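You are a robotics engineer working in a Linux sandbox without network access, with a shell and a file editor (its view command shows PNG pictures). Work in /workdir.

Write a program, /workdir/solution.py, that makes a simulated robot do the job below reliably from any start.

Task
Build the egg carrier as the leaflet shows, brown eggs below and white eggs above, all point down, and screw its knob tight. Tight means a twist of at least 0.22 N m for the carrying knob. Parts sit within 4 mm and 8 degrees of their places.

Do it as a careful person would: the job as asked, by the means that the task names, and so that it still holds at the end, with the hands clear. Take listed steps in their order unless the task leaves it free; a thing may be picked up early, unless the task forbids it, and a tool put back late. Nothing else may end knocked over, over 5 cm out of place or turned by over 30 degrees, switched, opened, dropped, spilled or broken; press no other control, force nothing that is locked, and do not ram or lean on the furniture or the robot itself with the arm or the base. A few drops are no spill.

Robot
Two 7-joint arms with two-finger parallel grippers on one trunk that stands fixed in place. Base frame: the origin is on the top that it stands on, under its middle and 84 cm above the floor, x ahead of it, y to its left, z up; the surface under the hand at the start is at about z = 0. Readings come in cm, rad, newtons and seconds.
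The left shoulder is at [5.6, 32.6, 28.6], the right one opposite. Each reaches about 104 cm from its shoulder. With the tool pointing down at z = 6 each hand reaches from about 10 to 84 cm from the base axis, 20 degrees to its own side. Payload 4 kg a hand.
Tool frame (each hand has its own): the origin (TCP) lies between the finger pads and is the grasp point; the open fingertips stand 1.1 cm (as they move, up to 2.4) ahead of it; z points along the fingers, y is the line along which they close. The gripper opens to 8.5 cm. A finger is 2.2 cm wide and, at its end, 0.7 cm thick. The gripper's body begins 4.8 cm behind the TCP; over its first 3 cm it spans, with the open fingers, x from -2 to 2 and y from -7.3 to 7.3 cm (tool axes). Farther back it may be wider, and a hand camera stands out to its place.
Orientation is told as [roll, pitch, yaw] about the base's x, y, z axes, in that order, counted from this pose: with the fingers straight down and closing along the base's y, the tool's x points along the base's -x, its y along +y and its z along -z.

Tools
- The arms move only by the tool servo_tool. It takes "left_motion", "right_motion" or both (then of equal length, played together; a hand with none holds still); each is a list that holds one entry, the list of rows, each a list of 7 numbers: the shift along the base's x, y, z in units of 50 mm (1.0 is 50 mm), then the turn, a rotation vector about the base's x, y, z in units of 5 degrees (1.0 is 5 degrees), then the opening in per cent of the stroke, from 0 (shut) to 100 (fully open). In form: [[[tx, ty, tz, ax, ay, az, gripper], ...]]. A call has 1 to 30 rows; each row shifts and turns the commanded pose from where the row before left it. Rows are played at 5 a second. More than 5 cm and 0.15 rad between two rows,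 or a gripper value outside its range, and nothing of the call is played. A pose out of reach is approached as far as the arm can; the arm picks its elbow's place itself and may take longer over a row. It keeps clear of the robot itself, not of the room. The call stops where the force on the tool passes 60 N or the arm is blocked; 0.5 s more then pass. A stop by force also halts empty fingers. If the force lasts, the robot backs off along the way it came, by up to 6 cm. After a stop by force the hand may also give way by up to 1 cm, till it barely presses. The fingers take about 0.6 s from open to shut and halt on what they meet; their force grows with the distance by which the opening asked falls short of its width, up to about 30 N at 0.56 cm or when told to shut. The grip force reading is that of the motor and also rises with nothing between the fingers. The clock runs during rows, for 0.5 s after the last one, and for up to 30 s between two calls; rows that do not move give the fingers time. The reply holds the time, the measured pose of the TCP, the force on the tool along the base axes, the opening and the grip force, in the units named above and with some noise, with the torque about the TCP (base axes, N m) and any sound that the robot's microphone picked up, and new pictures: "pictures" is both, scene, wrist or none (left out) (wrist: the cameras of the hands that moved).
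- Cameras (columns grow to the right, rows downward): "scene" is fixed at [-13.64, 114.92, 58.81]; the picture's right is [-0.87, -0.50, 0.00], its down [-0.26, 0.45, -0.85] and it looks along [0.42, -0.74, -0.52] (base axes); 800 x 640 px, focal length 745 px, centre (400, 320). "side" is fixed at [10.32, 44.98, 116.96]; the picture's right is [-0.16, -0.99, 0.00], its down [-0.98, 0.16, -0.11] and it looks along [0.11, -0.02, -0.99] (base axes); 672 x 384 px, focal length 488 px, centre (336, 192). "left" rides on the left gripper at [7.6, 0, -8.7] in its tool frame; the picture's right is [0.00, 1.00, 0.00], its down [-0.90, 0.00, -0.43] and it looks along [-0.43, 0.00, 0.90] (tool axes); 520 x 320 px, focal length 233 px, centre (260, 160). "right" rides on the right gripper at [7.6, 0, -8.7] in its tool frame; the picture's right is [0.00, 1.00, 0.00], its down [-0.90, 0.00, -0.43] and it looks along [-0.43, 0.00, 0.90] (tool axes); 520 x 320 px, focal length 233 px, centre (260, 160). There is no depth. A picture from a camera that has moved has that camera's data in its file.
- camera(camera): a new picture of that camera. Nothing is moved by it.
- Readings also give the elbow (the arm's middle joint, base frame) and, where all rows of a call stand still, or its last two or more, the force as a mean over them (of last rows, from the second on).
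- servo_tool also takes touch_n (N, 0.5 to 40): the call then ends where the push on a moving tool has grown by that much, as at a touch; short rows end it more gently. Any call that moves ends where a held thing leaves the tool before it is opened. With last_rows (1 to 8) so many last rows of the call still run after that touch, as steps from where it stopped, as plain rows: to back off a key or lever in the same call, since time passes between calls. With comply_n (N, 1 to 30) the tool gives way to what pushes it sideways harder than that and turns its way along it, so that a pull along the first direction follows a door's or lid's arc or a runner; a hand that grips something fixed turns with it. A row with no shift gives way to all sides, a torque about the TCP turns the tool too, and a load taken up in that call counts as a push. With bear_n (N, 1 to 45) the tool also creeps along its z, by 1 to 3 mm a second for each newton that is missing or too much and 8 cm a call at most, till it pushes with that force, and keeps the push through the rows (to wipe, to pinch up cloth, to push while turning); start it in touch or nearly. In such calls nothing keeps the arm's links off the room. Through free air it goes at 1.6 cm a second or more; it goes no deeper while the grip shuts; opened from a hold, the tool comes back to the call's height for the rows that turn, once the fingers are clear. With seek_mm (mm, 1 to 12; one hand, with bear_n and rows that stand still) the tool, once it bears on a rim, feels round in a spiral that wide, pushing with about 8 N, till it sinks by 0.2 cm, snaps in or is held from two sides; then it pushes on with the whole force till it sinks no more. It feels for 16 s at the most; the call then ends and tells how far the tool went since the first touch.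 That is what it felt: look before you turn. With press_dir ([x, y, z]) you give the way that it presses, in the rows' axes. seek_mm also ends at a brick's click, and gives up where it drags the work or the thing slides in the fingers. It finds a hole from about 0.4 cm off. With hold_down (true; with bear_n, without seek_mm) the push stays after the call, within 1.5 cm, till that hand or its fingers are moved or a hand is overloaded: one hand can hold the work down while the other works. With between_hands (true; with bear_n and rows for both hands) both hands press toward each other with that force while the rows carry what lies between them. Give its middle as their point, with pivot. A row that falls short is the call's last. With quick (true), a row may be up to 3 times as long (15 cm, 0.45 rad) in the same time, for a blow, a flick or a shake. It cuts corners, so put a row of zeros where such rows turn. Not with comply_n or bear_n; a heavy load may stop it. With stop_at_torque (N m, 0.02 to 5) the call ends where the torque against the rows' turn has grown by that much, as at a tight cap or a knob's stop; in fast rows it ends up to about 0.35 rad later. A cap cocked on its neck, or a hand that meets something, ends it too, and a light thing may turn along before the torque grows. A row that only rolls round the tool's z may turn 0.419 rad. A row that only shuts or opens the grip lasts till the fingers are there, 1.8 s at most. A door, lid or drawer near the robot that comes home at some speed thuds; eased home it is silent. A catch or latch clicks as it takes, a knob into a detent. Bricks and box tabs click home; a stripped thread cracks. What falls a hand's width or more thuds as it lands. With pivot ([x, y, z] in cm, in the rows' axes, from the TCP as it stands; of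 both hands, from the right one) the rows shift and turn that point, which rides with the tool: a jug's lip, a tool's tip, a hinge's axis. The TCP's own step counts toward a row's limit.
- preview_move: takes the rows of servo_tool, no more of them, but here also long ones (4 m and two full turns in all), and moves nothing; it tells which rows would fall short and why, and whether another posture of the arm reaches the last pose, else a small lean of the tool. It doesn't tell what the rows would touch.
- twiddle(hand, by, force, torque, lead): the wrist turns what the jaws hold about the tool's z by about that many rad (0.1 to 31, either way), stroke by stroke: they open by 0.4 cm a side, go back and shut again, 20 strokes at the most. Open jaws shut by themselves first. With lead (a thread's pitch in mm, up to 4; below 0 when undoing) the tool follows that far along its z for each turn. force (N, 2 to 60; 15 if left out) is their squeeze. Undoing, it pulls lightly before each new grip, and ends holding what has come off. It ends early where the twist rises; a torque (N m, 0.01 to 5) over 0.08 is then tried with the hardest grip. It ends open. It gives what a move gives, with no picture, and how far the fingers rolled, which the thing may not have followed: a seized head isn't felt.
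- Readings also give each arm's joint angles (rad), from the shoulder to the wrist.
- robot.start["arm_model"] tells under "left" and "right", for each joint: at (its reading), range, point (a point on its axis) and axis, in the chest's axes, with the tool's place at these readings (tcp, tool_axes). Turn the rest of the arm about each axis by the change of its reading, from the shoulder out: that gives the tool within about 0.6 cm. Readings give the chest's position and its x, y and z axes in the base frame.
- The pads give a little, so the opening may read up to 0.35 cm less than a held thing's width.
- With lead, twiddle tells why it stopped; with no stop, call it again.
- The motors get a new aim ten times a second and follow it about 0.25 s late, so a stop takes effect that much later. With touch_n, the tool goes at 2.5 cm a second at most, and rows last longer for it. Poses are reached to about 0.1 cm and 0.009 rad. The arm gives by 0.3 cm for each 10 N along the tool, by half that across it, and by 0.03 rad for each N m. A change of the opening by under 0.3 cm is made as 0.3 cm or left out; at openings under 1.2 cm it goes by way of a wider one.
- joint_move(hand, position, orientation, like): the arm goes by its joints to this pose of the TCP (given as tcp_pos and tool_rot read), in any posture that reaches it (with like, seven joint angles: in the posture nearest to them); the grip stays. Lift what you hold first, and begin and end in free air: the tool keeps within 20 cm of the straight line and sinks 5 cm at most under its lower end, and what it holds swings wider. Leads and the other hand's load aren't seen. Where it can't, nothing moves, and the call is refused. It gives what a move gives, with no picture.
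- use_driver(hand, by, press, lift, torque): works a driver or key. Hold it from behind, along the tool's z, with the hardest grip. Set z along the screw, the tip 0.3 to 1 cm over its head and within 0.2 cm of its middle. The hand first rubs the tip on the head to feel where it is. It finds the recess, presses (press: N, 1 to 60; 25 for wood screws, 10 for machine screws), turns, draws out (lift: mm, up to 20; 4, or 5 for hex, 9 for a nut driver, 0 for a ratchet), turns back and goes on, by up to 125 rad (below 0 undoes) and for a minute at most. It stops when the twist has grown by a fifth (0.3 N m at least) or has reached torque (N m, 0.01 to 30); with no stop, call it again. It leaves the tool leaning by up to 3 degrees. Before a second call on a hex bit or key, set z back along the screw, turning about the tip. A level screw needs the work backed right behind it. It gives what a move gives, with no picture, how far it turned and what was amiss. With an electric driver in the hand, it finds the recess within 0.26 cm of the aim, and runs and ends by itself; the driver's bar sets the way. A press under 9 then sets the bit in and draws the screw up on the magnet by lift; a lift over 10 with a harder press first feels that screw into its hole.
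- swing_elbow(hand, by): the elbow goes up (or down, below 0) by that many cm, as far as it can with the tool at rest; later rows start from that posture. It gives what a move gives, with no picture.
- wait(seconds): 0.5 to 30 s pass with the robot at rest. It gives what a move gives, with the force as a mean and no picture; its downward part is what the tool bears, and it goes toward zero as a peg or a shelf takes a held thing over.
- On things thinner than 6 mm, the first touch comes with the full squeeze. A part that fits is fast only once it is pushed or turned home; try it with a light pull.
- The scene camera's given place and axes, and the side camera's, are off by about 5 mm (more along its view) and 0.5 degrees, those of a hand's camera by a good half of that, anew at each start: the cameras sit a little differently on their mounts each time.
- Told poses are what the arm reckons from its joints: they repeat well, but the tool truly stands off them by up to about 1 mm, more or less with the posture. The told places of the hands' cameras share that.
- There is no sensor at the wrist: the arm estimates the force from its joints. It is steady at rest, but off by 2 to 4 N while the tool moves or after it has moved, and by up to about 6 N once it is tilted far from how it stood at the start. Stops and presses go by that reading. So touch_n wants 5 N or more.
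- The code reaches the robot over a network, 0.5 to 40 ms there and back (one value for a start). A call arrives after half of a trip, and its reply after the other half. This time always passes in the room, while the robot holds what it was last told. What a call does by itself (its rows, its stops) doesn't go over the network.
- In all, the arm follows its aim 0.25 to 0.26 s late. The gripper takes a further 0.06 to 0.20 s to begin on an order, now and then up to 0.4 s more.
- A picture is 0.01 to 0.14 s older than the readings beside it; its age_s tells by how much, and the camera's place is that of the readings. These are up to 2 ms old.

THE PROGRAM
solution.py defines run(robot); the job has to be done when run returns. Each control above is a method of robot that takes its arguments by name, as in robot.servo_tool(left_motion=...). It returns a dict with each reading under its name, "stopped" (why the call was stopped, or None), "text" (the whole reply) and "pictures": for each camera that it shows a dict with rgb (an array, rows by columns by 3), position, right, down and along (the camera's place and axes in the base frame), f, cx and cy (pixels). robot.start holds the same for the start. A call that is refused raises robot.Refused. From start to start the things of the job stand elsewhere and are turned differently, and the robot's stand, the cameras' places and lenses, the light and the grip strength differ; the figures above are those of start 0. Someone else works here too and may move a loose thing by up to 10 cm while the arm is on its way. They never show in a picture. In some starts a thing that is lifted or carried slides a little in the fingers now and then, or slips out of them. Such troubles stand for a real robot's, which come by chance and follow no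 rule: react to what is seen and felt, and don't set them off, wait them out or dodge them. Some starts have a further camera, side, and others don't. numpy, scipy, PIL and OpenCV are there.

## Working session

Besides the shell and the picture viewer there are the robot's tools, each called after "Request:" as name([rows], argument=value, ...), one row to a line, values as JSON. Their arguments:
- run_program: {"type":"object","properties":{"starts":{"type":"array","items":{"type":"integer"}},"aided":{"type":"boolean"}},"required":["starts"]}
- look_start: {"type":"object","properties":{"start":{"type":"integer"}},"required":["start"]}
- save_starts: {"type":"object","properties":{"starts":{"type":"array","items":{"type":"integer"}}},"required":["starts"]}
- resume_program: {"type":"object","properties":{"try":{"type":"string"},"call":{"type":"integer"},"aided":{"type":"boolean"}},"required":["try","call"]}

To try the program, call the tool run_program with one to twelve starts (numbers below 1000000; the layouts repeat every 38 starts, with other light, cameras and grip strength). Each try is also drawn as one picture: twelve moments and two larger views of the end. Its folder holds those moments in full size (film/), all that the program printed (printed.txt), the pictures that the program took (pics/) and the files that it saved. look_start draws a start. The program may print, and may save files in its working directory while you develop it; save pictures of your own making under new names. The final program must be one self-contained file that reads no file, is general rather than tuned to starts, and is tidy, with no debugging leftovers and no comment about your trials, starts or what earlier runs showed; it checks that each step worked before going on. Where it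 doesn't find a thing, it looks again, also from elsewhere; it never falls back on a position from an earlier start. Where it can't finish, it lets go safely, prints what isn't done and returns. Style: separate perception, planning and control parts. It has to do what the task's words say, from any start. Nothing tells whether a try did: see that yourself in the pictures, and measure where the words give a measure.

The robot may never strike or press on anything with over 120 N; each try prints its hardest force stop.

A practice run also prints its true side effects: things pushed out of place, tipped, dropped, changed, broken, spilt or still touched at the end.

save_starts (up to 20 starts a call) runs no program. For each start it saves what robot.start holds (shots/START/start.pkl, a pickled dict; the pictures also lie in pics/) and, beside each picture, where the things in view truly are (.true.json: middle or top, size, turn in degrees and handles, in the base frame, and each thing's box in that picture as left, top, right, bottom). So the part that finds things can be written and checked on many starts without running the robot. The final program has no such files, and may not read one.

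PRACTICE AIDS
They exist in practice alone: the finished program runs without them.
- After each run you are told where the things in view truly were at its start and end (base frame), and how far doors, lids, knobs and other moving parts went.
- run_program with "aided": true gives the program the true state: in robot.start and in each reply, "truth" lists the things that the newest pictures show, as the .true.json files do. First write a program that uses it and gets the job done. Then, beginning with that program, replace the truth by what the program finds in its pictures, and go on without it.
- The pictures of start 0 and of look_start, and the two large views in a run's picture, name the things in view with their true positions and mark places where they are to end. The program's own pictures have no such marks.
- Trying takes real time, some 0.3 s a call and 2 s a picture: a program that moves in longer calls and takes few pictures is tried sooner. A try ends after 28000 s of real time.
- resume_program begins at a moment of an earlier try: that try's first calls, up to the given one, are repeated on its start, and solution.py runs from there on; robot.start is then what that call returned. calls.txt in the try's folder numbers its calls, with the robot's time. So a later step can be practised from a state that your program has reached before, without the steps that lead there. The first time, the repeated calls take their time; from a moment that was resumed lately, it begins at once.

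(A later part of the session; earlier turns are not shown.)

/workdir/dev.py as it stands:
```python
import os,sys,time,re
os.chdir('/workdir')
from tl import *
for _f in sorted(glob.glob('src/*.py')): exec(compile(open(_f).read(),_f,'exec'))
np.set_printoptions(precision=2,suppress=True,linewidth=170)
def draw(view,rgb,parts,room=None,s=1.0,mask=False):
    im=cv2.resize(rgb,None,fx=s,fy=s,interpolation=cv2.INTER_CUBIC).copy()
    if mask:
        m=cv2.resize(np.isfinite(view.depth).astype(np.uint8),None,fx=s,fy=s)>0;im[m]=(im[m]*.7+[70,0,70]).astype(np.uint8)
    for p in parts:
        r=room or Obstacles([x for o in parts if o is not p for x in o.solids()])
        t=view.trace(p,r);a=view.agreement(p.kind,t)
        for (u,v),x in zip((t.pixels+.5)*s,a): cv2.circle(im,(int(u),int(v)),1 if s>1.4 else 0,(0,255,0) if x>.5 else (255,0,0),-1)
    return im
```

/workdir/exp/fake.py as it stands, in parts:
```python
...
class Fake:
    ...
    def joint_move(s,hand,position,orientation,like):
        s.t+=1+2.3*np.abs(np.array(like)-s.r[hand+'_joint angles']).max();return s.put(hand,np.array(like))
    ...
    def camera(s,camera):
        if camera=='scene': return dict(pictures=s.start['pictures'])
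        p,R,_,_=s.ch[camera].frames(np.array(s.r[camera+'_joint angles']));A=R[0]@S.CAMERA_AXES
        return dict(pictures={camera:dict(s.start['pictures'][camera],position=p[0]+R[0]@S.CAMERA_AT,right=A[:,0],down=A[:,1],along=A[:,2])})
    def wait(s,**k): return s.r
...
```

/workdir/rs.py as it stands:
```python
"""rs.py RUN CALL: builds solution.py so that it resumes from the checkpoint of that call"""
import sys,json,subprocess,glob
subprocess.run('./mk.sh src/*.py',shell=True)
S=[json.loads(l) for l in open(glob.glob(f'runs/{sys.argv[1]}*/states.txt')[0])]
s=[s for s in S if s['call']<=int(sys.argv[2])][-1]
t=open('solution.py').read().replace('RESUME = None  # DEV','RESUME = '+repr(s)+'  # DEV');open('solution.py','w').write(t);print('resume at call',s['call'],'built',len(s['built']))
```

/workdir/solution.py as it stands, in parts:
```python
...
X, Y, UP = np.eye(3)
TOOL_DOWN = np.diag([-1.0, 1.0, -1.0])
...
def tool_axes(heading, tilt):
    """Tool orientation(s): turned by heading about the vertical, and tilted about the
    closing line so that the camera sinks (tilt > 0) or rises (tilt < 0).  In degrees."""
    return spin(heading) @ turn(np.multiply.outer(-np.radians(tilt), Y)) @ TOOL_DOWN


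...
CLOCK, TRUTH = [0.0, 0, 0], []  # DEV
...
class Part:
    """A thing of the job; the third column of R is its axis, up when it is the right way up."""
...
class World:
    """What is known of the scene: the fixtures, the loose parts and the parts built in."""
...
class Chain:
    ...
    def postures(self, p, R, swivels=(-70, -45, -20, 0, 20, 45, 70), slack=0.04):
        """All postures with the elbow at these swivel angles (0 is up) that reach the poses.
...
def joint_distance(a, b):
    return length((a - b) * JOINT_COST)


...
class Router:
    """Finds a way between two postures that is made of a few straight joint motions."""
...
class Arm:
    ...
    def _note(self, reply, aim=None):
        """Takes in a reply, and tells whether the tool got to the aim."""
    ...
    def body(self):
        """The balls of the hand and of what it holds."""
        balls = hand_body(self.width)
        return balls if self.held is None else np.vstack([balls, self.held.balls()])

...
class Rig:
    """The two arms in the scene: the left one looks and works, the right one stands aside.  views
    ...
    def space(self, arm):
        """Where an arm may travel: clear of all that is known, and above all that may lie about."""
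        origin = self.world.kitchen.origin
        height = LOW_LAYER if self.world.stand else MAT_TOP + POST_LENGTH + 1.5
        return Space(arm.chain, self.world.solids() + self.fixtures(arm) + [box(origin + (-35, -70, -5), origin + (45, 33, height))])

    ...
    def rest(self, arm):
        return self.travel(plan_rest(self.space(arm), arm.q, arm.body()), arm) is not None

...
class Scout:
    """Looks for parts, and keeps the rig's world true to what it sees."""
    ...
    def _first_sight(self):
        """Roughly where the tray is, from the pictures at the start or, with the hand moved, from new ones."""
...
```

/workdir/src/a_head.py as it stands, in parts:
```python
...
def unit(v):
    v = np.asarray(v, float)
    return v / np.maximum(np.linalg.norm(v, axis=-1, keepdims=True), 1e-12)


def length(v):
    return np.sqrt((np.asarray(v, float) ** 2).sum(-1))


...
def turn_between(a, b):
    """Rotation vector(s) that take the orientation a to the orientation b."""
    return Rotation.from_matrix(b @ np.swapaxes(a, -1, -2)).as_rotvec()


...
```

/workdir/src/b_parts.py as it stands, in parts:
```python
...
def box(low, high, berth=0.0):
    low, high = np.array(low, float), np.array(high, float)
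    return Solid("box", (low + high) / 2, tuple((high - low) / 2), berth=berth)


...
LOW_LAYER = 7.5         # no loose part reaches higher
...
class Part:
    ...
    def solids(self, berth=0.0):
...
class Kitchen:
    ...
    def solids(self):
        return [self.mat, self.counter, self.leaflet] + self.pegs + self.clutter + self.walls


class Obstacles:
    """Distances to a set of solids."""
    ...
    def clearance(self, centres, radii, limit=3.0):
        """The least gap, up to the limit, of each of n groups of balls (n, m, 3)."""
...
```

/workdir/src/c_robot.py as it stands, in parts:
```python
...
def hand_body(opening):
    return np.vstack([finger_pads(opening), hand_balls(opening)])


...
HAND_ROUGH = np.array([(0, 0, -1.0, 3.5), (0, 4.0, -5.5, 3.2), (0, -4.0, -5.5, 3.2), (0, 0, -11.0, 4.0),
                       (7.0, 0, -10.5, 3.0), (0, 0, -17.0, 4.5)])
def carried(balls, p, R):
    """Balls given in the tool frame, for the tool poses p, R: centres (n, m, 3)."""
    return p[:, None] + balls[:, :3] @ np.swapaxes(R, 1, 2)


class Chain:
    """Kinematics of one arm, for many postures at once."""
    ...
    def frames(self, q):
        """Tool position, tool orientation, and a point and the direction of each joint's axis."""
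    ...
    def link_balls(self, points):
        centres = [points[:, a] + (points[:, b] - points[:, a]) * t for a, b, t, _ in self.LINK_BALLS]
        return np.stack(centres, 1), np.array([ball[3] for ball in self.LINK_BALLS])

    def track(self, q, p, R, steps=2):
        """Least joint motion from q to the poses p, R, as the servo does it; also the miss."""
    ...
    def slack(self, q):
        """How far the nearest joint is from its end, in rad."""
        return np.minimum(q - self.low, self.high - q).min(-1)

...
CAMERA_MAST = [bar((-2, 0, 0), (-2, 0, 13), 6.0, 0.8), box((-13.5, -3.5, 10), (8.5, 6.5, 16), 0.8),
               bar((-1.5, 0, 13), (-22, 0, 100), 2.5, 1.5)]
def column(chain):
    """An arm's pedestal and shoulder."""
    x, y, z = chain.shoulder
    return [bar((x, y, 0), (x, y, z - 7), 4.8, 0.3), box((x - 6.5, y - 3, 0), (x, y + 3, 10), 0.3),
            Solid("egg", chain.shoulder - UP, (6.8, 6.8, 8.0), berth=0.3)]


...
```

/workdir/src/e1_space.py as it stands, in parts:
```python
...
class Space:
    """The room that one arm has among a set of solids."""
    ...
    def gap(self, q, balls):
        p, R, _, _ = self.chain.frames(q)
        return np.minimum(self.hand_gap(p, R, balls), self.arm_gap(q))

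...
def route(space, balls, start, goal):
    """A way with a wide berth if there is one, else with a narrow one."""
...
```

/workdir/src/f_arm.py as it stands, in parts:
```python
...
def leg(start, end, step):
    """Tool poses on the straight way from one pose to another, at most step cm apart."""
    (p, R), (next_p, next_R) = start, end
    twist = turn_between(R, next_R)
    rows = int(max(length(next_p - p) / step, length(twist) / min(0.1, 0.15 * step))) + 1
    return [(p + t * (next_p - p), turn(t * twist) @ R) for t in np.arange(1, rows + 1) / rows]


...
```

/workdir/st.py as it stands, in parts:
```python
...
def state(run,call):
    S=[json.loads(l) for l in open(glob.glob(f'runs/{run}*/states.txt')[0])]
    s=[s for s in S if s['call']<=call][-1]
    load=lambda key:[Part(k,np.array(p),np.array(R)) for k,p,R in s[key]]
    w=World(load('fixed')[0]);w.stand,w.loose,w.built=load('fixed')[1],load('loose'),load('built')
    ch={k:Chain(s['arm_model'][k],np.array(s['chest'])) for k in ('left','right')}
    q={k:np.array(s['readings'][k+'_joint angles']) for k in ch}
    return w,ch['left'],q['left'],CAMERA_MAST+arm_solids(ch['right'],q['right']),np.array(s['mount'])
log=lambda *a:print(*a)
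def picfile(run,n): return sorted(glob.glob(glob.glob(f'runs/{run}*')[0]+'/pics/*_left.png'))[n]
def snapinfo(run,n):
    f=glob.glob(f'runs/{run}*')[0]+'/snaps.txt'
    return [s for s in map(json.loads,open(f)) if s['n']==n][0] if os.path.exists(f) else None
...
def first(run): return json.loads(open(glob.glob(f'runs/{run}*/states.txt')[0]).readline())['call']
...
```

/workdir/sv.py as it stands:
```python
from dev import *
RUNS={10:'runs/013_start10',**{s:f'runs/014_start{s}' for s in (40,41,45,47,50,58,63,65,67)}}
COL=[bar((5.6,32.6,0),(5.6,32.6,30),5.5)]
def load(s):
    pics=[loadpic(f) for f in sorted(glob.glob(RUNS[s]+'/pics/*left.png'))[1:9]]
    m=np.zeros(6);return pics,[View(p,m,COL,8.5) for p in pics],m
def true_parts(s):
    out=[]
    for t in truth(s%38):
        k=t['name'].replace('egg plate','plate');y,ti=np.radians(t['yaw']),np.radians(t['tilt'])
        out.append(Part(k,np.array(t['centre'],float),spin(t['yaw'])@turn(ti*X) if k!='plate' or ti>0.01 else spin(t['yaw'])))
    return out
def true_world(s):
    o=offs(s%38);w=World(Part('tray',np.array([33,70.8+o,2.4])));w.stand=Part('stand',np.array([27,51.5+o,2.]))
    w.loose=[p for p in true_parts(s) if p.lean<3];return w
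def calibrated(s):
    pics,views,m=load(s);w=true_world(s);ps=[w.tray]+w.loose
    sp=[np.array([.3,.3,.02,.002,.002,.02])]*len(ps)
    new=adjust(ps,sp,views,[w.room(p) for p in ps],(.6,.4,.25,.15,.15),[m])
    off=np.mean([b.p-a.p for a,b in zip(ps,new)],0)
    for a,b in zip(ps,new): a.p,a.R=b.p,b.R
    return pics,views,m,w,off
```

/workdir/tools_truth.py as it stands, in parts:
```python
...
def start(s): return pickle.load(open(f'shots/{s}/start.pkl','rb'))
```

```bash
cd /workdir; cat > t16.py <<'E'
from st import *
for run,call,n,Q,G in (('016_start29',233,59,[-0.68,1.27,-0.93,2.09,-0.25,1.09,1.44],[-0.35,1.46,-1.32,1.99,0.5,0.51,1.26]),('016_start0',88,25,[0.65,1.16,-1.51,1.74,0.51,0.31,1.51],[-0.51,1.46,-1.33,1.71,0.39,0.88,1.47])):
    w,ch,q,fx,m=state(run,call)
    s=snapinfo(run,n);q=np.array(s['q']);G=np.array(G);Q=np.array(Q)
    o=w.kitchen.origin
    sp=Space(ch,w.solids()+fx+[box(o + (-35, -70, -5), o + (45, 33, LOW_LAYER))])
    way=route(sp,hand_body(s['width']),q,G)
    print(q)
    for a,b in zip([q]+way,way):
        t=np.clip((Q-a)@(b-a)/((b-a)@(b-a)),0,1)
        L=np.linspace(a,b,30);P=ch.frames(L)[0];d=unit(P[-1]-P[0]);off=(P-P[0])-np.outer((P-P[0])@d,d)
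        print(b,ch.frames(b)[0][0],'t',round(t,2),'off',Q-a-t*(b-a),'gap',sp.gap(L,hand_body(s['width'])).min().round(2),'bulge',length(off).max().round(1))
E
python t16.py; ls runs/016_start29/pics | head -3; grep -c refused runs/016_*/log.txt; grep -c joint_move runs/016_*/calls.txt
```

```text
[ 0.92  0.48  0.02  1.9  -0.4   0.71 -1.65]
[-0.02  0.08 -1.15  2.27  0.64  1.13 -0.06] [27.87 22.67 23.02] t 1.0 off [-0.66  1.19  0.22 -0.18 -0.89 -0.04  1.5 ] gap 3.0 bulge 5.0
[-0.77  0.98 -1.14  2.29  0.12  0.72  0.65] [22.02 15.84 12.91] t 1.0 off [ 0.09  0.29  0.21 -0.2  -0.37  0.37  0.79] gap 1.03 bulge 4.9
[-0.97  1.57 -1.23  2.11 -0.15  1.06  0.96] [24.04 14.74 24.8 ] t 0.9 off [ 0.27 -0.24  0.29 -0.04 -0.13  0.06  0.51] gap 1.12 bulge 1.9
[-0.35  1.46 -1.32  1.99  0.5   0.51  1.26] [28.61 -5.4  11.7 ] t 0.2 off [ 0.16 -0.28  0.32  0.   -0.23  0.14  0.42] gap 1.99 bulge 3.2
[ 0.77  0.38 -0.05  2.02  0.21  0.49  2.68]
[ 0.83  1.17 -1.8   1.46  0.41  0.66  2.22] [-18.02 -24.3   46.91] t 0.91 off [-0.18  0.06  0.13  0.23  0.12 -0.33 -0.75] gap 1.1 bulge 19.3
[ 0.86  1.34 -1.75  1.63  0.39  0.69  2.14] [-21.66 -16.61  37.2 ] t 1.0 off [-0.21 -0.18  0.24  0.11  0.12 -0.38 -0.63] gap 1.39 bulge 0.5
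[-0.05  1.56 -1.66  1.65  0.42  1.1   1.68] [21.62 -9.37 22.75] t 0.25 off [ 0.02 -0.23  0.22  0.11  0.11 -0.48 -0.51] gap 1.02 bulge 5.7
[-0.22  1.51 -1.62  1.69  0.47  1.1   1.6 ] [27.77 -4.65 20.07] t 0.0 off [ 0.7  -0.4   0.15  0.09  0.09 -0.79 -0.17] gap 1.35 bulge 0.2
[-0.51  1.46 -1.33  1.71  0.39  0.88  1.47] [40.28  2.68 11.27] t 0.0 off [ 0.87 -0.35  0.11  0.05  0.04 -0.79 -0.09] gap 1.56 bulge 0.9
000_left.json
000_left.png
000_right.json
runs/016_start0/log.txt:1
runs/016_start10/log.txt:1
runs/016_start12/log.txt:5
runs/016_start2/log.txt:4
runs/016_start20/log.txt:1
runs/016_start26/log.txt:0
runs/016_start29/log.txt:6
runs/016_start3/log.txt:3
runs/016_start0/calls.txt:50
runs/016_start10/calls.txt:144
runs/016_start12/calls.txt:200
runs/016_start2/calls.txt:144
runs/016_start20/calls.txt:114
runs/016_start26/calls.txt:133
runs/016_start29/calls.txt:233
runs/016_start3/calls.txt:256
```

```bash
cd /workdir; cat mk.sh; ls exp; python - <<'E'
from sv import *
st=start(0);print(np.array(st['arm_model']['left']['range']))
E
cat > exp/jm.py <<'E'
def run(robot):
    rig = Rig(robot); arm = rig.arm
    eggs = [t for t in robot.start['truth'] if 'egg' in t['name']]
    o = Scout(rig)._first_sight()
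    rig.world = w = World(o); w.stand = Part('stand', w.kitchen.origin + 2 * UP)
    rig.rest(rig.idle)
    rng = np.random.default_rng(int(o.p[1] * 100))
    f = open('moves.txt', 'w')
    for n in range(70):
        sp = rig.space(arm)
        for _ in range(50):
            p = np.array([[rng.uniform(12, 52), w.kitchen.origin[1] + rng.uniform(-60, 30), rng.uniform(11, 28)]])
            R = tool_axes(np.array([rng.uniform(0, 360)]), np.array([rng.uniform(-60, 60)]))
            _, q = arm.chain.postures(p, R, swivels=(-75, -50, -25, 0, 25, 50, 75), slack=0.05)
            q = q[sp.gap(q, arm.body()) > 1.5] if len(q) else q
            if len(q):
                q = q[np.argmin(joint_distance(q, arm.q) + rng.uniform(0, 1.5, len(q)))]
                way = Router(sp, arm.body(), arm.q, q, 2.2).way(120)
                if way: break
        for stop in way:
            (p,), (R,), _, _ = arm.chain.frames(stop); q0, t0 = arm.q, CLOCK[0]
            c0 = time.process_time()
            try:
                t0 = robot.camera(camera='left').get('time_s') if 0 else robot.wait(seconds=0.5)['time_s']
                reply = robot.joint_move(hand='left', position=p.tolist(), like=stop.tolist(), orientation=Rotation.from_matrix(R @ TOOL_DOWN).as_euler("xyz").tolist())
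                arm._note(reply, (p, R)); text = reply['text'] if n < 2 else str(reply['stopped'])
            except robot.Refused as e:
                text = 'REFUSED ' + str(e)
            print(json.dumps(dict(a=q0.tolist(), b=stop.tolist(), c=arm.q.tolist(), dt=CLOCK[0] - t0, text=text)), file=f, flush=True)
            if text.startswith('REF') or np.abs(arm.q - stop).max() > 0.1: break
E
./mk.sh src/*.py exp/jm.py; tail -3 solution.py
```

```text
#!/bin/bash
# usage: mk.sh files... -> solution.py
out=/workdir/solution.py; : > $out
first=1
for f in "$@"; do [ $first = 1 ] || printf '\n\n' >> $out; first=0; cat $f >> $out; done
python -m py_compile $out
arm.py
common.py
e1.py
e2.py
e3.py
e4.py
e5.py
fake.py
survey.py
[[-3.05  3.05]
 [-2.2   2.2 ]
 [-3.05  3.05]
 [ 0.03  2.53]
 [-3.05  3.05]
 [-2.04  2.04]
 [-3.05  3.05]]
                text = 'REFUSED ' + str(e)
            print(json.dumps(dict(a=q0.tolist(), b=stop.tolist(), c=arm.q.tolist(), dt=CLOCK[0] - t0, text=text)), file=f, flush=True)
            if text.startswith('REF') or np.abs(arm.q - stop).max() > 0.1: break
```

Request:
run_program(starts=[0,29], aided=true)

```text
start 0: the program ran to its end; ended at 691 s after 279 calls; force stops 0; side effects: none; picture: runs/017_start0/film.png
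truly, at the start (base frame, cm): short spacer middle [15.6, 43.9, 1.0], turned -92.0 degrees; egg plate middle [38.5, 16.5, 2.5], turned -90.0 degrees; brown egg middle [24.0, 76.8, 4.6], turned -90.0 degrees; brown egg middle [9.3, 72.6, 2.3], turned 95.0 degrees; brown egg middle [24.0, 64.8, 4.6], turned -90.0 degrees; brown egg middle [30.0, 76.8, 4.6], turned -90.0 degrees; brown egg middle [30.0, 70.8, 4.6], turned -90.0 degrees; brown egg middle [30.0, 64.8, 4.6], turned -90.0 degrees; long spacer middle [36.3, 58.5, 3.5], turned -176.0 degrees; egg plate middle [26.5, -6.7, 2.5], turned 63.0 degrees; white egg middle [36.0, 76.8, 4.6], turned -90.0 degrees; white egg middle [46.4, 51.1, 4.2], turned -175.0 degrees; white egg middle [36.0, 64.8, 4.6], turned -90.0 degrees; white egg middle [42.0, 76.8, 4.6], turned -90.0 degrees; white egg middle [42.0, 70.8, 4.6], turned -90.0 degrees; white egg middle [37.8, 50.8, 4.2], turned -20.0 degrees
truly, at the end (base frame, cm): short spacer middle [15.6, 43.9, 1.0], turned -92.0 degrees; egg plate middle [38.5, 16.5, 2.5], turned -90.0 degrees; brown egg middle [24.0, 76.8, 4.6], turned -90.0 degrees; brown egg middle [9.3, 72.6, 2.3], turned 95.0 degrees; brown egg middle [24.0, 64.8, 4.6], turned -90.0 degrees; brown egg middle [30.0, 76.8, 4.6], turned -90.0 degrees; brown egg middle [30.0, 70.8, 4.6], turned -90.0 degrees; brown egg middle [30.0, 64.8, 4.6], turned -90.0 degrees; long spacer middle [36.3, 58.5, 3.5], turned -176.0 degrees; egg plate middle [26.5, -6.7, 2.5], turned 63.0 degrees; white egg middle [36.0, 76.8, 4.6], turned -90.0 degrees; white egg middle [46.4, 51.1, 4.2], turned -175.0 degrees; white egg middle [36.0, 64.8, 4.6], turned -90.0 degrees; white egg middle [42.0, 76.8, 4.6], turned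 -90.0 degrees; white egg middle [42.0, 70.8, 4.6], turned -90.0 degrees; white egg middle [37.8, 50.8, 4.2], turned -20.0 degrees

start 29: the program ran to its end; ended at 670 s after 239 calls; force stops 0; side effects: none; picture: runs/017_start29/film.png
truly, at the start (base frame, cm): short spacer middle [46.5, 16.0, 2.4], turned -120.0 degrees; egg plate middle [20.7, 2.3, 2.5], turned 109.0 degrees; brown egg middle [12.6, 28.8, 2.1], turned 76.0 degrees; brown egg middle [24.0, 50.8, 4.6], turned -90.0 degrees; brown egg middle [24.0, 44.8, 4.6], turned -90.0 degrees; brown egg middle [30.0, 56.8, 4.6], turned -90.0 degrees; brown egg middle [30.0, 50.8, 4.6], turned -90.0 degrees; brown egg middle [29.3, 17.8, 4.2], turned 79.0 degrees; long spacer middle [38.4, -2.2, 3.5], turned 52.0 degrees; egg plate middle [24.9, -22.3, 2.5], turned -27.0 degrees; white egg middle [36.0, 56.8, 4.6], turned -90.0 degrees; white egg middle [57.1, 54.3, 2.3], turned 170.0 degrees; white egg middle [36.0, 44.8, 4.6], turned -90.0 degrees; white egg middle [42.0, 56.8, 4.6], turned -90.0 degrees; white egg middle [42.0, 50.8, 4.6], turned -90.0 degrees; white egg middle [42.0, 44.8, 4.6], turned -90.0 degrees
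truly, at the end (base frame, cm): short spacer middle [46.5, 16.0, 2.4], turned -120.0 degrees; egg plate middle [20.7, 2.3, 2.5], turned 109.0 degrees; brown egg middle [12.6, 28.8, 2.1], turned 76.0 degrees; brown egg middle [24.0, 50.8, 4.6], turned -90.0 degrees; brown egg middle [24.0, 44.8, 4.6], turned -90.0 degrees; brown egg middle [30.0, 56.8, 4.6], turned -90.0 degrees; brown egg middle [30.0, 50.8, 4.6], turned -90.0 degrees; brown egg middle [29.3, 17.8, 4.2], turned 79.0 degrees; long spacer middle [38.4, -2.2, 3.5], turned 52.0 degrees; egg plate middle [24.9, -22.3, 2.5], turned -27.0 degrees; white egg middle [36.0, 56.8, 4.6], turned -90.0 degrees; white egg middle [57.1, 54.3, 2.3], turned 170.0 degrees; white egg middle [36.0, 44.8, 4.6], turned -90.0 degrees; white egg middle [42.0, 56.8, 4.6], turned -90.0 degrees; white egg middle [42.0, 50.8, 4.6], turned -90.0 degrees; white egg middle [42.0, 44.8, 4.6], turned -90.0 degrees
```

```bash
cd /workdir; cat > t17.py <<'E'
from sv import *
st=start(0);ch=Chain(st['arm_model']['left'],np.array([0,0,28.6]))
M=[json.loads(l) for f in glob.glob('runs/017*/moves.txt') for l in open(f)]
print(M[0]['text'][:1500])
rows=[]
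for m in M:
    a,b,c=(np.array(m[k]) for k in 'abc');L=np.linspace(a,b,40);P,R,pts,_=ch.frames(L)
    d=P[-1]-P[0];t=np.clip((P-P[0])@d/(d@d),0,1);bulge=length(P-P[0]-t[:,None]*d).max();sink=min(P[0,2],P[-1,2])-P[:,2].min()
    path=length(np.diff(P,axis=0)).sum();rot=sum(length(turn_between(x,y)) for x,y in zip(R,R[1:]))
    own=Space(ch,CAMERA_MAST).gap(L,hand_body(8.5)).min()
    rows.append((m['text'][:3]=='REF',np.abs(b-a).max(),m['dt'],np.abs(c-b).max(),bulge,sink,path,rot,ch.slack(b),own,np.argmax(np.abs(b-a))))
rows=np.array(rows,float);np.save('jm.npy',rows)
print('ref maxdq dt enderr bulge sink path rot slack own joint')
print(rows[rows[:,0]==1]);ok=rows[rows[:,0]==0];print(len(ok));print(ok[ok[:,3]>0.03])
import matplotlib;matplotlib.use('Agg');import matplotlib.pyplot as plt
f,ax=plt.subplots(1,2,figsize=(12,5));ax[0].scatter(ok[:,1],ok[:,2],c=ok[:,4]);ax[1].scatter(ok[:,6],ok[:,2],c=ok[:,1]);plt.savefig('view/jm.png')
E
python t17.py
```

```text
time_s: 9.0
left_tcp_pos: [29.7, 43.33, 45.44]
left_tool_rot: [0.0, 0.002, -0.002]
left_force: [0.6, 0.4, 0.7]
left_torque: [0.03, 0.09, -0.08]
left_gripper_width: 8.53
left_gripper_force: 0.0
left_joint angles: [-2.236, -0.499, -0.951, 1.473, -0.429, 1.941, -1.957]
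left_elbow: [18.1, 16.28, 65.28]
right_tcp_pos: [22.02, -55.0, 38.61]
right_tool_rot: [0.002, -0.002, -1.569]
right_force: [1.7, -0.4, 1.5]
right_torque: [0.31, 0.39, 0.0]
right_gripper_width: 8.53
right_gripper_force: 0.1
right_joint angles: [0.307, -0.267, 0.953, 1.723, 0.216, 1.573, 2.204]
right_elbow: [-3.78, -37.0, 69.3]
chest position: [-0.0, -0.01, 28.6]
chest axes: [[1.0, 0.0001, 0.0], [-0.0001, 1.0, 0.0], [0.0, 0.0, 1.0]]
ref maxdq dt enderr bulge sink path rot slack own joint
[[ 1.    2.09 -1.3   2.09  5.65  0.   30.76  2.57  0.1   3.    6.  ]
 [ 1.    1.19 -1.    1.19  5.23  0.   36.63  1.25  0.1   3.    1.  ]]
255
[[ 0.    1.21  3.8  ...  0.33  3.    0.  ]
 [ 0.    1.12  3.9  ...  0.67  3.    5.  ]
 [ 0.    1.35  4.7  ...  0.35  3.    6.  ]
 ...
 [ 0.    1.31  4.6  ...  0.42  3.    6.  ]
 [ 0.    2.39  7.4  ...  0.14  3.    6.  ]
 [ 0.    3.84 11.8  ...  0.45  3.    6.  ]]Traceback (most recent call last):
  File "/workdir/t17.py", line 15, in <module>
    import matplotlib;matplotlib.use('Agg');import matplotlib.pyplot as plt
    ^^^^^^^^^^^^^^^^^
ModuleNotFoundError: No module named 'matplotlib'
```

```bash
cd /workdir; python - <<'E'
import numpy as np,json,glob
np.set_printoptions(precision=2,suppress=True,linewidth=200,threshold=100000)
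rows=np.load('jm.npy');M=[json.loads(l) for f in glob.glob('runs/017*/moves.txt') for l in open(f)]
ok=rows[:,0]==0
print(np.percentile(rows[ok,3],[10,25,50,75,90,95,100]))
for i in np.argsort(-rows[:,3]*ok)[:22]: print(rows[i,1:4],'b',np.array(M[i]['b']),'c-b',np.array(M[i]['c'])-M[i]['b'])
for i in np.flatnonzero(~ok): print(np.array(M[i]['a']),np.array(M[i]['b']))
dq=np.array([np.abs(np.array(m['c'])-m['a']).max() for m in M])
A=np.stack([dq,np.ones(len(dq))],1);x=np.linalg.lstsq(A[ok],rows[ok,2],rcond=None)[0];r=rows[:,2]-A@x;print(x,np.percentile(r[ok],[0,5,25,50,75,95,100]))
for i in np.argsort(-r*ok)[:10]: print(rows[i],dq[i],r[i])
E
```

```text
[0.01 0.01 0.03 0.05 0.08 0.1  0.18]
[1.   3.5  0.18] b [ 1.13 -0.96  0.8   1.31  0.23  1.73 -1.45] c-b [-0.11  0.1   0.15 -0.   -0.16 -0.02  0.18]
[0.33 1.6  0.17] b [-0.42  0.03  0.13  2.22 -0.    0.83  0.97] c-b [-0.16  0.   -0.17 -0.    0.01  0.   -0.01]
[2.27 7.2  0.17] b [ 0.97  0.02  0.    2.12 -0.    1.02  2.9 ] c-b [-0.17  0.01 -0.17 -0.    0.    0.   -0.01]
[0.79 3.   0.16] b [ 1.87  0.09  0.95  2.35  2.82 -0.12  2.17] c-b [ 0.12  0.01  0.13  0.   -0.16 -0.01  0.16]
[0.35 1.7  0.16] b [-0.9   0.05 -0.06  2.19 -0.08  0.86  1.07] c-b [ 0.15 -0.01  0.16  0.01 -0.01  0.    0.01]
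[2.39 7.4  0.14] b [ 1.65  0.33  1.24  1.94 -0.42  1.41  2.92] c-b [-0.08 -0.05 -0.14 -0.01  0.04 -0.03 -0.08]
[0.62 2.5  0.13] b [-0.97 -0.17 -2.25  2.17 -2.44 -1.2   0.13] c-b [ 0.1  -0.02  0.13 -0.   -0.02  0.02  0.03]
[2.58 8.   0.12] b [ 1.01  0.17  0.9   2.43 -2.43 -0.5   1.3 ] c-b [-0.09 -0.01 -0.12 -0.    0.04 -0.02 -0.06]
[2.16 6.7  0.11] b [-1.35 -0.41 -2.04  1.92  0.28  1.1  -1.8 ] c-b [ 0.06 -0.05  0.11 -0.   -0.07 -0.01  0.08]
[1.95 6.2  0.11] b [ 1.43 -0.44  2.14  1.82  0.48  0.95  2.74] c-b [-0.06 -0.05 -0.11  0.01  0.08  0.03 -0.07]
[0.43 1.7  0.11] b [-1.59  0.55 -0.88  1.96  0.57  1.07 -3.  ] c-b [ 0.07 -0.04  0.11  0.   -0.06 -0.03  0.07]
[0.46 1.8  0.11] b [-0.67  0.51 -1.62  2.13 -2.02 -1.69 -2.63] c-b [-0.01 -0.09  0.08 -0.   -0.03  0.11  0.06]
[0.99 3.1  0.1 ] b [1.61 0.3  1.29 2.31 0.09 0.6  2.44] c-b [-0.05 -0.03 -0.09 -0.    0.08  0.01 -0.1 ]
[1.97 6.6  0.1 ] b [ 1.55  0.55  0.81  1.78 -0.58  1.15  2.54] c-b [-0.06 -0.03 -0.1   0.    0.05 -0.03 -0.06]
[2.45 7.7  0.1 ] b [ 1.88  0.59  0.78  1.9  -2.89 -1.52  0.72] c-b [-0.06 -0.03 -0.1  -0.    0.03 -0.01 -0.06]
[1.17 3.7  0.1 ] b [ 0.59 -0.04  0.25  2.25  0.06  1.08  0.72] c-b [-0.09  0.   -0.1  -0.   -0.    0.    0.  ]
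[0.82 2.7  0.09] b [ 2.09  0.41  1.05  2.04 -0.22  0.96  1.41] c-b [-0.06 -0.03 -0.09 -0.    0.05 -0.01 -0.06]
[ 4.07 12.3   0.09] b [ 1.51  0.48  0.    2.14  2.09  0.53 -2.55] c-b [-0.07  0.   -0.09 -0.   -0.02  0.03  0.04]
[2.   6.3  0.09] b [ 2.27  0.42  1.05  2.11 -0.02  0.94  1.24] c-b [-0.05 -0.03 -0.09 -0.    0.06 -0.   -0.08]
[ 3.6  10.8   0.09] b [-1.13  0.71 -1.62  2.28 -2.22 -1.38 -2.87] c-b [-0.   -0.09  0.08 -0.   -0.04  0.09  0.09]
[1.01 3.2  0.09] b [ 1.49 -0.89  2.59  1.27 -0.3   1.54 -0.97] c-b [-0.04 -0.02 -0.09 -0.    0.06 -0.01 -0.04]
[0.57 2.3  0.09] b [-0.16  0.06  0.    2.31  1.25  0.51  1.34] c-b [ 0.08 -0.    0.09  0.   -0.01 -0.    0.01]
[ 1.41 -0.73  1.59  2.33  1.74  1.4  -2.15] [ 0.8   0.65  1.08  2.43  1.06  1.39 -0.06]
[ 1.24 -0.37  1.97  1.95  1.29  1.34  0.29] [1.53 0.82 1.66 2.43 1.06 1.21 0.72]
[2.9  0.65] [-0.8  -0.33 -0.04  0.02  0.07  0.16  0.9 ]
[ 0.    2.38  8.4   0.01 17.93  0.16 70.97  2.36  0.7   3.    5.  ] 2.3680000000000003 0.8967092990270746
[ 0.    0.74  3.7   0.04  0.42  0.   10.87  0.82  0.32  3.    6.  ] 0.7789999999999999 0.7978918104996158
[0.   0.16 1.9  0.07 0.22 0.   9.42 0.17 0.5  3.   5.  ] 0.15900000000000003 0.7931927274996684
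[ 0.    2.05  7.4   0.03 21.95  0.3  52.    3.6   0.19  3.    4.  ] 2.0599999999999996 0.7885684642464215
[ 0.    0.18  1.9   0.05  0.67  0.   14.49  0.34  0.29  3.    1.  ] 0.19799999999999995 0.6802625085270875
[ 0.    0.73  3.3   0.07  5.71  0.   45.33  0.88  0.46  3.    1.  ] 0.698 0.6324391883657685
[0.   0.33 1.6  0.17 0.15 0.   6.31 0.25 0.31 3.   0.  ] 0.16700000000000004 0.47002755437710464
[ 0.    2.67  8.8   0.02 27.5   1.6  94.03  3.4   0.23  3.    5.  ] 2.67 0.4222240136496733
[0.   0.26 1.6  0.03 0.29 0.   9.84 0.15 0.17 3.   0.  ] 0.237 0.2673322895545234
[ 0.    0.46  2.1   0.04  2.53  0.   27.9   0.93  0.32  3.    4.  ] 0.42399999999999993 0.22584636781422707
```

```bash
cd /workdir; cat > t17.py <<'E'
from sv import *
st=start(0);ch=Chain(st['arm_model']['left'],np.array([0,0,28.6]))
M=[json.loads(l) for f in glob.glob('runs/017*/moves.txt') for l in open(f)]
M=[m for m in M if m['text'][:3]!='REF']
def null(q):
    p,R,pts,ax=ch.frames(q);J=np.concatenate([np.cross(ax,p[:,None]-pts)/100,ax],2)[0].T
    return np.linalg.svd(J)[2][-1]
F=[];D=[];EL=[]
for m in M:
    a,b,c=(np.array(m[k]) for k in 'abc');n=null(b)
    e=(ch.frames(b+1e-3*n)[2][0,3]-ch.frames(b)[2][0,3])*1e3
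    if e[2]<0:n,e=-n,-e
    D.append((c-b)@n);EL.append(ch.frames(c)[2][0,3]-ch.frames(b)[2][0,3])
    F.append([*(n*b),*n,(b-a)@n/np.abs(b-a).max(),*(e/30)])
F,D,EL=np.array(F),np.array(D),np.array(EL)
print('sd',D.std(),'mean',D.mean(),'elbow shift pct',np.percentile(length(EL),[50,90,99,100]),'z',np.percentile(EL[:,2],[0,5,50,95,100]))
for name,cols in (('quad',range(14)),('lag',[14]),('elbow',[15,16,17]),('all',range(18))):
    A=F[:,list(cols)];x=np.linalg.lstsq(A,D,rcond=None)[0];print(name,(D-A@x).std(),x.round(3))
o=np.argsort(-length(EL))[:12]
for i in o: print(np.array(M[i]['b']),EL[i],ch.frames(np.array(M[i]['b']))[2][0,3],F[i,14].round(2))
E
python t17.py
```

```text
sd 0.07417361056270608 mean 0.011390648931540131 elbow shift pct [0.39 1.56 3.28 5.57] z [-1.37 -0.48  0.01  1.02  3.41]
quad 0.05002258365284336 [-0.05 -0.05 -0.04  0.79 -0.07 -0.07 -0.05 -0.    0.01  0.01 -1.54 -0.01  0.08 -0.  ]
lag 0.06820707507181546 [-0.05]
elbow 0.07228657346210794 [-0.03  0.01  0.08]
all 0.04824128079702678 [-0.05  0.08 -0.04  0.69 -0.06 -0.07 -0.04 -0.02  0.01  0.02 -1.32 -0.01  0.07 -0.   -0.03  0.01  0.02  0.09]
[ 1.13 -0.96  0.8   1.31  0.23  1.73 -1.45] [-1.85 -3.99  3.41] [-7.76 64.26 53.2 ] 0.5
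[-1.13  0.71 -1.62  2.28 -2.22 -1.38 -2.87] [-1.33 -2.76  2.33] [16.4  57.94 60.89] -0.54
[-0.67  0.51 -1.62  2.13 -2.02 -1.69 -2.63] [-2.8  -2.05  1.65] [20.74 46.33 65.72] -0.57
[ 1.52 -0.78  0.74  2.09  0.49  1.4  -1.19] [-2.01 -1.49  1.26] [ 5.16 62.25 58.86] 0.19
[ 0.18  0.65  1.69  2.06 -0.69  1.25  1.49] [-1.9   0.32  1.42] [31.68 29.64 61.79] -0.77
[-1.35 -0.41 -2.04  1.92  0.28  1.1  -1.8 ] [-1.46 -1.6  -0.97] [ 0.69 16.33 66.9 ] 0.37
[ 1.65  0.33  1.24  1.94 -0.42  1.41  2.92] [1.05 2.   0.65] [ 5.84 18.78 68.22] -0.59
[ 0.46 -0.72  1.53  2.29  0.77  0.79 -2.91] [ 1.53 -0.84  1.41] [-18.04  46.13  60.57] 0.42
[ 1.43 -0.44  2.14  1.82  0.48  0.95  2.74] [-1.37  1.56 -0.81] [ 5.08 50.39 66.94] 0.39
[ 0.68 -0.4   1.98  2.22  0.1   1.04  2.28] [-1.89  0.76 -0.84] [-5.51 44.19 67.53] 0.07
[1.76 0.84 1.26 1.83 0.02 1.53 1.11] [0.85 1.18 1.43] [ 0.93  1.52 56.08] -0.78
[ 1.29 -1.06  1.43  1.78  0.62  1.29 -2.15] [ 0.1  -1.06  1.71] [-3.2  68.23 49.74] -0.59
```

```bash
cd /workdir; cat > t18.py <<'E'
from sv import *
st=start(0);ch=Chain(st['arm_model']['left'],np.array([0,0,28.6]))
def null(q):
    p,R,pts,ax=ch.frames(q);J=np.concatenate([np.cross(ax,p[:,None]-pts)/100,ax],2)[0].T
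    return np.linalg.svd(J)[2][-1]
out=[]
for d in sorted(glob.glob('runs/016*')):
    S=[json.loads(l) for l in open(d+'/snaps.txt')];C={int(l.split()[0]):(float(l.split()[1]),l.split()[3]) for l in open(d+'/calls.txt') if l[0].isdigit()}
    for a,b in zip(S,S[1:]):
        if b['call']>a['call']+1 and all(C[k][1]=='servo_tool' for k in range(a['call']+1,b['call'])):
            q=np.array([a['q']]);
            p0,R0,_,_=ch.frames(q);p1,R1,_,_=ch.frames(np.array([b['q']]))
            for p,R in leg((p0[0],R0[0]),(p1[0],R1[0]),1.0): q,_=ch.track(q,p[None],R[None])
            e=ch.frames(np.array(b['q']))[2][0,3]-ch.frames(q)[2][0,3]
            out.append((length(e),C[b['call']][0]-C[a['call']][0],*e,*q[0],*(b['q']-q[0])))
out=np.array(out);np.set_printoptions(threshold=10**6);print(len(out),np.percentile(out[:,0],[25,50,75,90,100]));print(out[np.argsort(-out[:,0])[:25]])
np.save('drift.npy',out)
E
python t18.py
```

```text
241 [0.09 0.15 0.28 0.37 1.63]
[[ 1.63 16.4   0.93 -0.6   1.2  -1.67  1.08 -1.01  1.74  0.29  1.35 -1.01  0.02 -0.03  0.06  0.   -0.04 -0.01  0.05]
 [ 1.27  7.6   0.72 -0.91  0.53 -1.41  0.61 -0.83  2.09  1.21  0.86 -2.07  0.04 -0.02  0.06  0.   -0.03 -0.04  0.02]
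 [ 1.17 19.    1.06 -0.08  0.49 -1.77  1.06 -0.51  1.46 -0.22  1.2  -0.82  0.03 -0.01  0.05  0.   -0.05  0.01  0.04]
 [ 0.91  6.5   0.44 -0.7   0.38 -1.4   0.57 -0.91  2.11  1.29  0.98 -2.19  0.02 -0.02  0.04  0.   -0.01 -0.03  0.01]
 [ 0.85  7.6   0.54  0.53  0.38  1.37  0.77  0.75  2.23  0.15  0.9   0.74 -0.02 -0.01 -0.03 -0.    0.03  0.   -0.03]
 [ 0.83  7.7   0.7  -0.29  0.33 -1.61  0.8  -0.57  1.67 -0.01  1.2  -0.76  0.02 -0.01  0.04  0.   -0.03  0.    0.03]
 [ 0.71  6.4   0.31  0.55  0.32  1.39  0.59  1.    2.23  0.05  0.99  0.9  -0.02 -0.01 -0.03 -0.    0.02  0.   -0.03]
 [ 0.69  8.4  -0.61 -0.21  0.23 -0.11  0.37 -1.35  2.1   0.61  1.21  0.57  0.01 -0.02  0.02  0.   -0.01 -0.01  0.02]
 [ 0.65 19.    0.64 -0.1   0.02 -1.44  0.77 -0.04  2.15 -0.72  0.93 -0.26  0.02 -0.    0.03  0.   -0.02  0.01  0.02]
 [ 0.59  7.4  -0.12 -0.45  0.36 -1.36  0.68 -1.57  2.35  1.13  1.14  0.96 -0.   -0.01  0.01 -0.   -0.01 -0.02  0.01]
 [ 0.54  8.    0.54  0.03  0.02 -1.66  0.75 -0.04  2.03 -1.12  0.88 -0.51  0.02 -0.    0.03  0.   -0.01  0.02  0.01]
 [ 0.52  8.2   0.52 -0.08  0.02 -1.44  0.71 -0.04  2.16 -0.71  0.97 -0.32  0.02 -0.    0.03  0.   -0.01  0.01  0.02]
 [ 0.51  7.3   0.32  0.37  0.13  1.52  0.36  0.88  2.09  0.35  1.39  0.73 -0.02 -0.01 -0.03 -0.    0.01  0.01 -0.02]
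 [ 0.48  8.9   0.44  0.2  -0.01  1.15  0.78 -0.    2.1   0.55  1.02  0.21 -0.02  0.   -0.02 -0.    0.01  0.01 -0.02]
 [ 0.48  7.5   0.36  0.32 -0.01  0.85  0.23  0.03  2.18  0.3   1.31  0.32 -0.05  0.   -0.06 -0.    0.01  0.   -0.01]
 [ 0.46  6.    0.41 -0.09  0.18 -1.86  0.71 -0.63  1.67 -0.23  1.05 -1.16  0.01 -0.01  0.02  0.   -0.02  0.    0.02]
 [ 0.45  7.    0.38 -0.2   0.14 -1.62  0.58 -0.59  1.49 -0.13  1.58 -0.79  0.02 -0.01  0.03  0.   -0.01  0.    0.01]
 [ 0.44  5.    0.32  0.25  0.18  1.24  0.96  0.56  1.61 -1.34  1.14 -0.81 -0.01 -0.   -0.02 -0.    0.01 -0.01 -0.  ]
 [ 0.44  7.3   0.21 -0.36  0.14 -1.67  0.37 -1.15  2.18  1.12  0.99 -1.99  0.01 -0.01  0.02  0.   -0.01 -0.01  0.01]
 [ 0.43  5.1   0.35 -0.18  0.18 -1.69  0.7  -0.69  2.05  0.32  0.69 -1.27  0.01 -0.01  0.02  0.   -0.02 -0.    0.02]
 [ 0.43  6.4   0.2   0.37  0.11  1.57  0.3   1.12  2.07  0.25  1.36  0.8  -0.02 -0.01 -0.03 -0.    0.01  0.   -0.01]
 [ 0.4   5.1   0.17 -0.31  0.17 -1.18  0.64 -0.76  2.28  0.61  0.76 -0.59  0.01 -0.01  0.02  0.   -0.01 -0.01  0.02]
 [ 0.39  7.3  -0.27 -0.25  0.15 -0.18  0.45 -1.03  2.15  0.59  0.93  0.35  0.01 -0.01  0.02  0.   -0.01 -0.01  0.01]
 [ 0.38  8.3   0.35 -0.15  0.01 -1.19  0.34 -0.01  2.06 -0.36  0.66 -1.92  0.03 -0.    0.03  0.   -0.02  0.    0.02]
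 [ 0.37  4.9  -0.22  0.3  -0.04 -0.77  0.55 -0.15  2.26 -1.03  0.33 -0.98 -0.02  0.   -0.02 -0.    0.02 -0.01 -0.02]]
```

```bash
cd /workdir; cat > t19.py <<'E'
from st import *
import re
rows=[]
for d in sorted(glob.glob('runs/016*')):
    run=d[5:]
    for l in open(d+'/log.txt'):
        if 'refused' in l:
            call=int(l[1:].split()[0]);A=[np.array(x.split(),float) for x in re.findall(r'\[([-\d. ]+)\]',l)]
            w,ch,q,fx,m=state(run+'/'[:0],max(call,first(run))) if run!='016_start2' else state('016_start2/',max(call,first('016_start2/')))
            rows.append((run,call,l.split('refused')[1][1],A[0],A[1],w,fx))
w0=true_world(0)
for f in glob.glob('runs/017*/moves.txt'):
    for m in map(json.loads,open(f)):
        if m['text'][:3]=='REF': rows.append((f[5:16],0,'2',np.array(m['a']),np.array(m['b']),true_world(29) if '29' in f else w0,rows[0][-1]))
for run,call,h,a,b,w,fx in rows:
    L=np.linspace(a,b,40);P,R,pts,_=ch.frames(L)
    d=P[-1]-P[0];t=np.clip((P-P[0])@d/(d@d),0,1);bulge=length(P-P[0]-t[:,None]*d).max();sink=min(P[0,2],P[-1,2])-P[:,2].min()
    c,r=ch.link_balls(pts);hand=carried(HAND_ROUGH,P,R)
    upper=(length(hand[:,:,None]-c[:,None,:5])-HAND_ROUGH[:,3:]-r[:5]).min()
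    hb=hand_body(5);H=carried(hb,P,R)
    g=lambda S:(round(Obstacles(S).clearance(H,hb[:,3],20.).min(),1),round(Obstacles(S).clearance(c[:,5:],r[5:],20.).min(),1))
    print(run,call,h,b,'P',P[0].round(0),P[-1].round(0),f'bulge {bulge:.0f} sink {sink:.1f} upper {upper:.0f}','col',*g(column(ch)),'mast',*g(CAMERA_MAST),'walls',*g(w.kitchen.walls),'rest',*g([s for s in w.solids() if not any(s is x for x in w.kitchen.walls)]))
E
sed -i "s#glob.glob(f'runs/{run}\*/states.txt')#glob.glob(f'runs/{run}/states.txt')#g; s#glob.glob(f'runs/{run}\*')\[0\]#f'runs/{run}'#g" st.py; sed -i "s#runs/{sys.argv\[1\]}\*/#runs/{sys.argv[1]}/#" rs.py; python t19.py
```

```text
016_start0 47 2 [ 0.64  0.49 -0.52  1.96  0.48  1.76 -1.81] P [33. 32. 32.] [25. 26. 27.] bulge 2 sink 1.1 upper 7 col 9.9 20.0 mast 19.5 20.0 walls 2.7 1.3 rest 16.3 20.0
016_start10 85 2 [ 1.54  0.61  0.53  2.13  0.14  1.35 -2.34] P [17.  3. 17.] [18. 25. 18.] bulge 6 sink 5.1 upper 9 col 5.6 20.0 mast 5.5 12.5 walls 19.4 12.7 rest 5.7 20.0
016_start12 83 2 [-1.84 -1.19 -1.53  2.26 -0.45  1.14 -1.43] P [18. 22. 20.] [23. 38. 15.] bulge 2 sink 0.0 upper 10 col 4.0 14.8 mast 14.3 15.7 walls 8.2 4.6 rest 1.1 16.6
016_start12 83 1 [-1.57 -0.27 -1.5   2.33 -0.24  1.03 -0.19] P [18. 22. 20.] [22. 29. 18.] bulge 0 sink 0.0 upper 10 col 4.0 14.8 mast 14.3 20.0 walls 8.3 5.6 rest 7.9 16.6
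016_start12 84 0 [-1.57 -0.27 -1.5   2.33 -0.24  1.03 -0.19] P [20. 26. 19.] [22. 29. 18.] bulge 0 sink 0.0 upper 10 col 4.2 15.6 mast 18.0 20.0 walls 8.3 6.4 rest 7.9 20.0
016_start12 134 2 [-1.46  0.74 -2.32  1.98  0.47  1.81 -0.57] P [20. 59. 31.] [22. 37. 34.] bulge 4 sink 1.4 upper 8 col 7.2 20.0 mast 20.0 20.0 walls 3.7 1.6 rest 6.1 20.0
016_start12 209 2 [-1.37  0.02 -1.03  2.34 -0.73  1.05  0.76] P [23. 38. 15.] [30. 22. 24.] bulge 2 sink 0.0 upper 11 col 6.3 16.1 mast 20.0 16.9 walls 7.3 5.7 rest 0.4 20.0
016_start2 94 2 [-1.17  0.91 -1.24  2.3   0.19  0.89  1.86] P [19. 34. 22.] [23. 25. 15.] bulge 3 sink 0.0 upper 6 col 2.8 18.1 mast 19.8 12.5 walls 5.0 1.4 rest 1.0 14.9
016_start2 95 1 [-1.17  0.91 -1.24  2.3   0.19  0.89  1.86] P [22. 34. 22.] [23. 25. 15.] bulge 2 sink 0.0 upper 11 col 6.1 18.1 mast 19.8 20.0 walls 4.9 1.8 rest 1.0 20.0
016_start2 95 0 [-1.29  0.39 -1.29  2.26  0.11  1.04  1.13] P [22. 34. 22.] [23. 31. 18.] bulge 0 sink 0.0 upper 11 col 5.9 19.1 mast 20.0 20.0 walls 5.0 2.3 rest 7.2 20.0
016_start2 272 2 [ 1.49 -0.01 -0.04  2.12  0.33  1.53 -2.16] P [33. 24. 20.] [16. 21. 29.] bulge 6 sink 0.0 upper 6 col 4.4 16.2 mast 11.3 9.2 walls 5.0 5.6 rest 2.4 20.0
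016_start20 237 2 [ 0.05 -0.76  0.51  2.07 -1.01  1.24 -0.16] P [21.  2. 12.] [27. 24. 61.] bulge 5 sink 0.0 upper 20 col 20.0 20.0 mast 5.0 20.0 walls 2.2 1.5 rest 6.4 19.2
016_start29 183 2 [ 0.84  0.31 -0.01  1.71 -0.41  1.94  0.45] P [18. 26. 31.] [10. 11. 36.] bulge 6 sink 0.0 upper 5 col 4.8 20.0 mast 11.9 10.1 walls 5.2 1.1 rest 10.5 20.0
016_start29 229 2 [-0.96  1.57 -1.23  2.12 -0.14  1.07  0.96] P [20. 17. 14.] [23. 15. 25.] bulge 2 sink 0.0 upper 14 col 11.0 18.4 mast 10.3 20.0 walls 11.5 1.1 rest 2.0 8.2
016_start29 230 1 [-0.96  1.57 -1.23  2.12 -0.14  1.07  0.96] P [20. 15. 19.] [23. 15. 25.] bulge 1 sink 0.0 upper 15 col 11.8 20.0 mast 11.4 20.0 walls 14.6 3.8 rest 2.0 8.2
016_start29 294 2 [ 1.44  0.71  0.66  1.62 -0.5   1.    0.09] P [ 36. -11.  18.] [ 31. -10.  12.] bulge 11 sink 0.0 upper 29 col 20.0 20.0 mast 15.0 15.4 walls 7.5 4.6 rest 3.5 20.0
016_start29 326 2 [0.77 0.2  0.   2.27 0.53 0.43 0.49] P [ 25. -10.  18.] [37. 12. 16.] bulge 11 sink 0.0 upper 20 col 19.7 19.7 mast 12.1 20.0 walls 7.1 5.4 rest 8.2 18.6
016_start29 360 2 [ 1.81 -0.11  1.37  2.27  0.57  1.03 -0.59] P [31.  9. 19.] [32. 35. 22.] bulge 5 sink 1.8 upper 14 col 12.7 15.7 mast 18.2 20.0 walls 3.7 2.2 rest 2.9 11.6
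016_start3 323 2 [-1.17  1.21 -0.97  1.15  0.48  1.87  2.57] P [-11. 118.  27.] [36. 59. 12.] bulge 23 sink 0.7 upper 17 col 20.0 20.0 mast 20.0 20.0 walls 7.0 3.1 rest 1.0 11.4
016_start3 361 2 [-2.27  0.47 -0.87  1.54 -0.18  1.24 -1.61] P [31. 44. 23.] [16. 76. 31.] bulge 9 sink 0.0 upper 16 col 12.7 20.0 mast 20.0 20.0 walls 4.9 4.3 rest 11.3 20.0
016_start3 466 2 [-1.67 -0.11 -1.11  2.27  0.35  0.74 -0.06] P [45. 18. 12.] [26. 54. 23.] bulge 4 sink 0.0 upper 15 col 11.4 18.8 mast 20.0 15.6 walls 4.0 3.0 rest 1.5 16.7
017_start0/ 0 2 [ 0.8   0.65  1.08  2.43  1.06  1.39 -0.06] P [31. 73. 24.] [16. 57. 42.] bulge 6 sink 0.0 upper 10 col 12.8 15.6 mast 20.0 20.0 walls 6.5 4.6 rest 10.6 17.6
017_start0/ 0 2 [1.53 0.82 1.66 2.43 1.06 1.21 0.72] P [11. 80. 34.] [21. 50. 48.] bulge 5 sink 0.0 upper 12 col 10.7 15.6 mast 20.0 14.1 walls 4.3 2.0 rest 16.6 20.0
```

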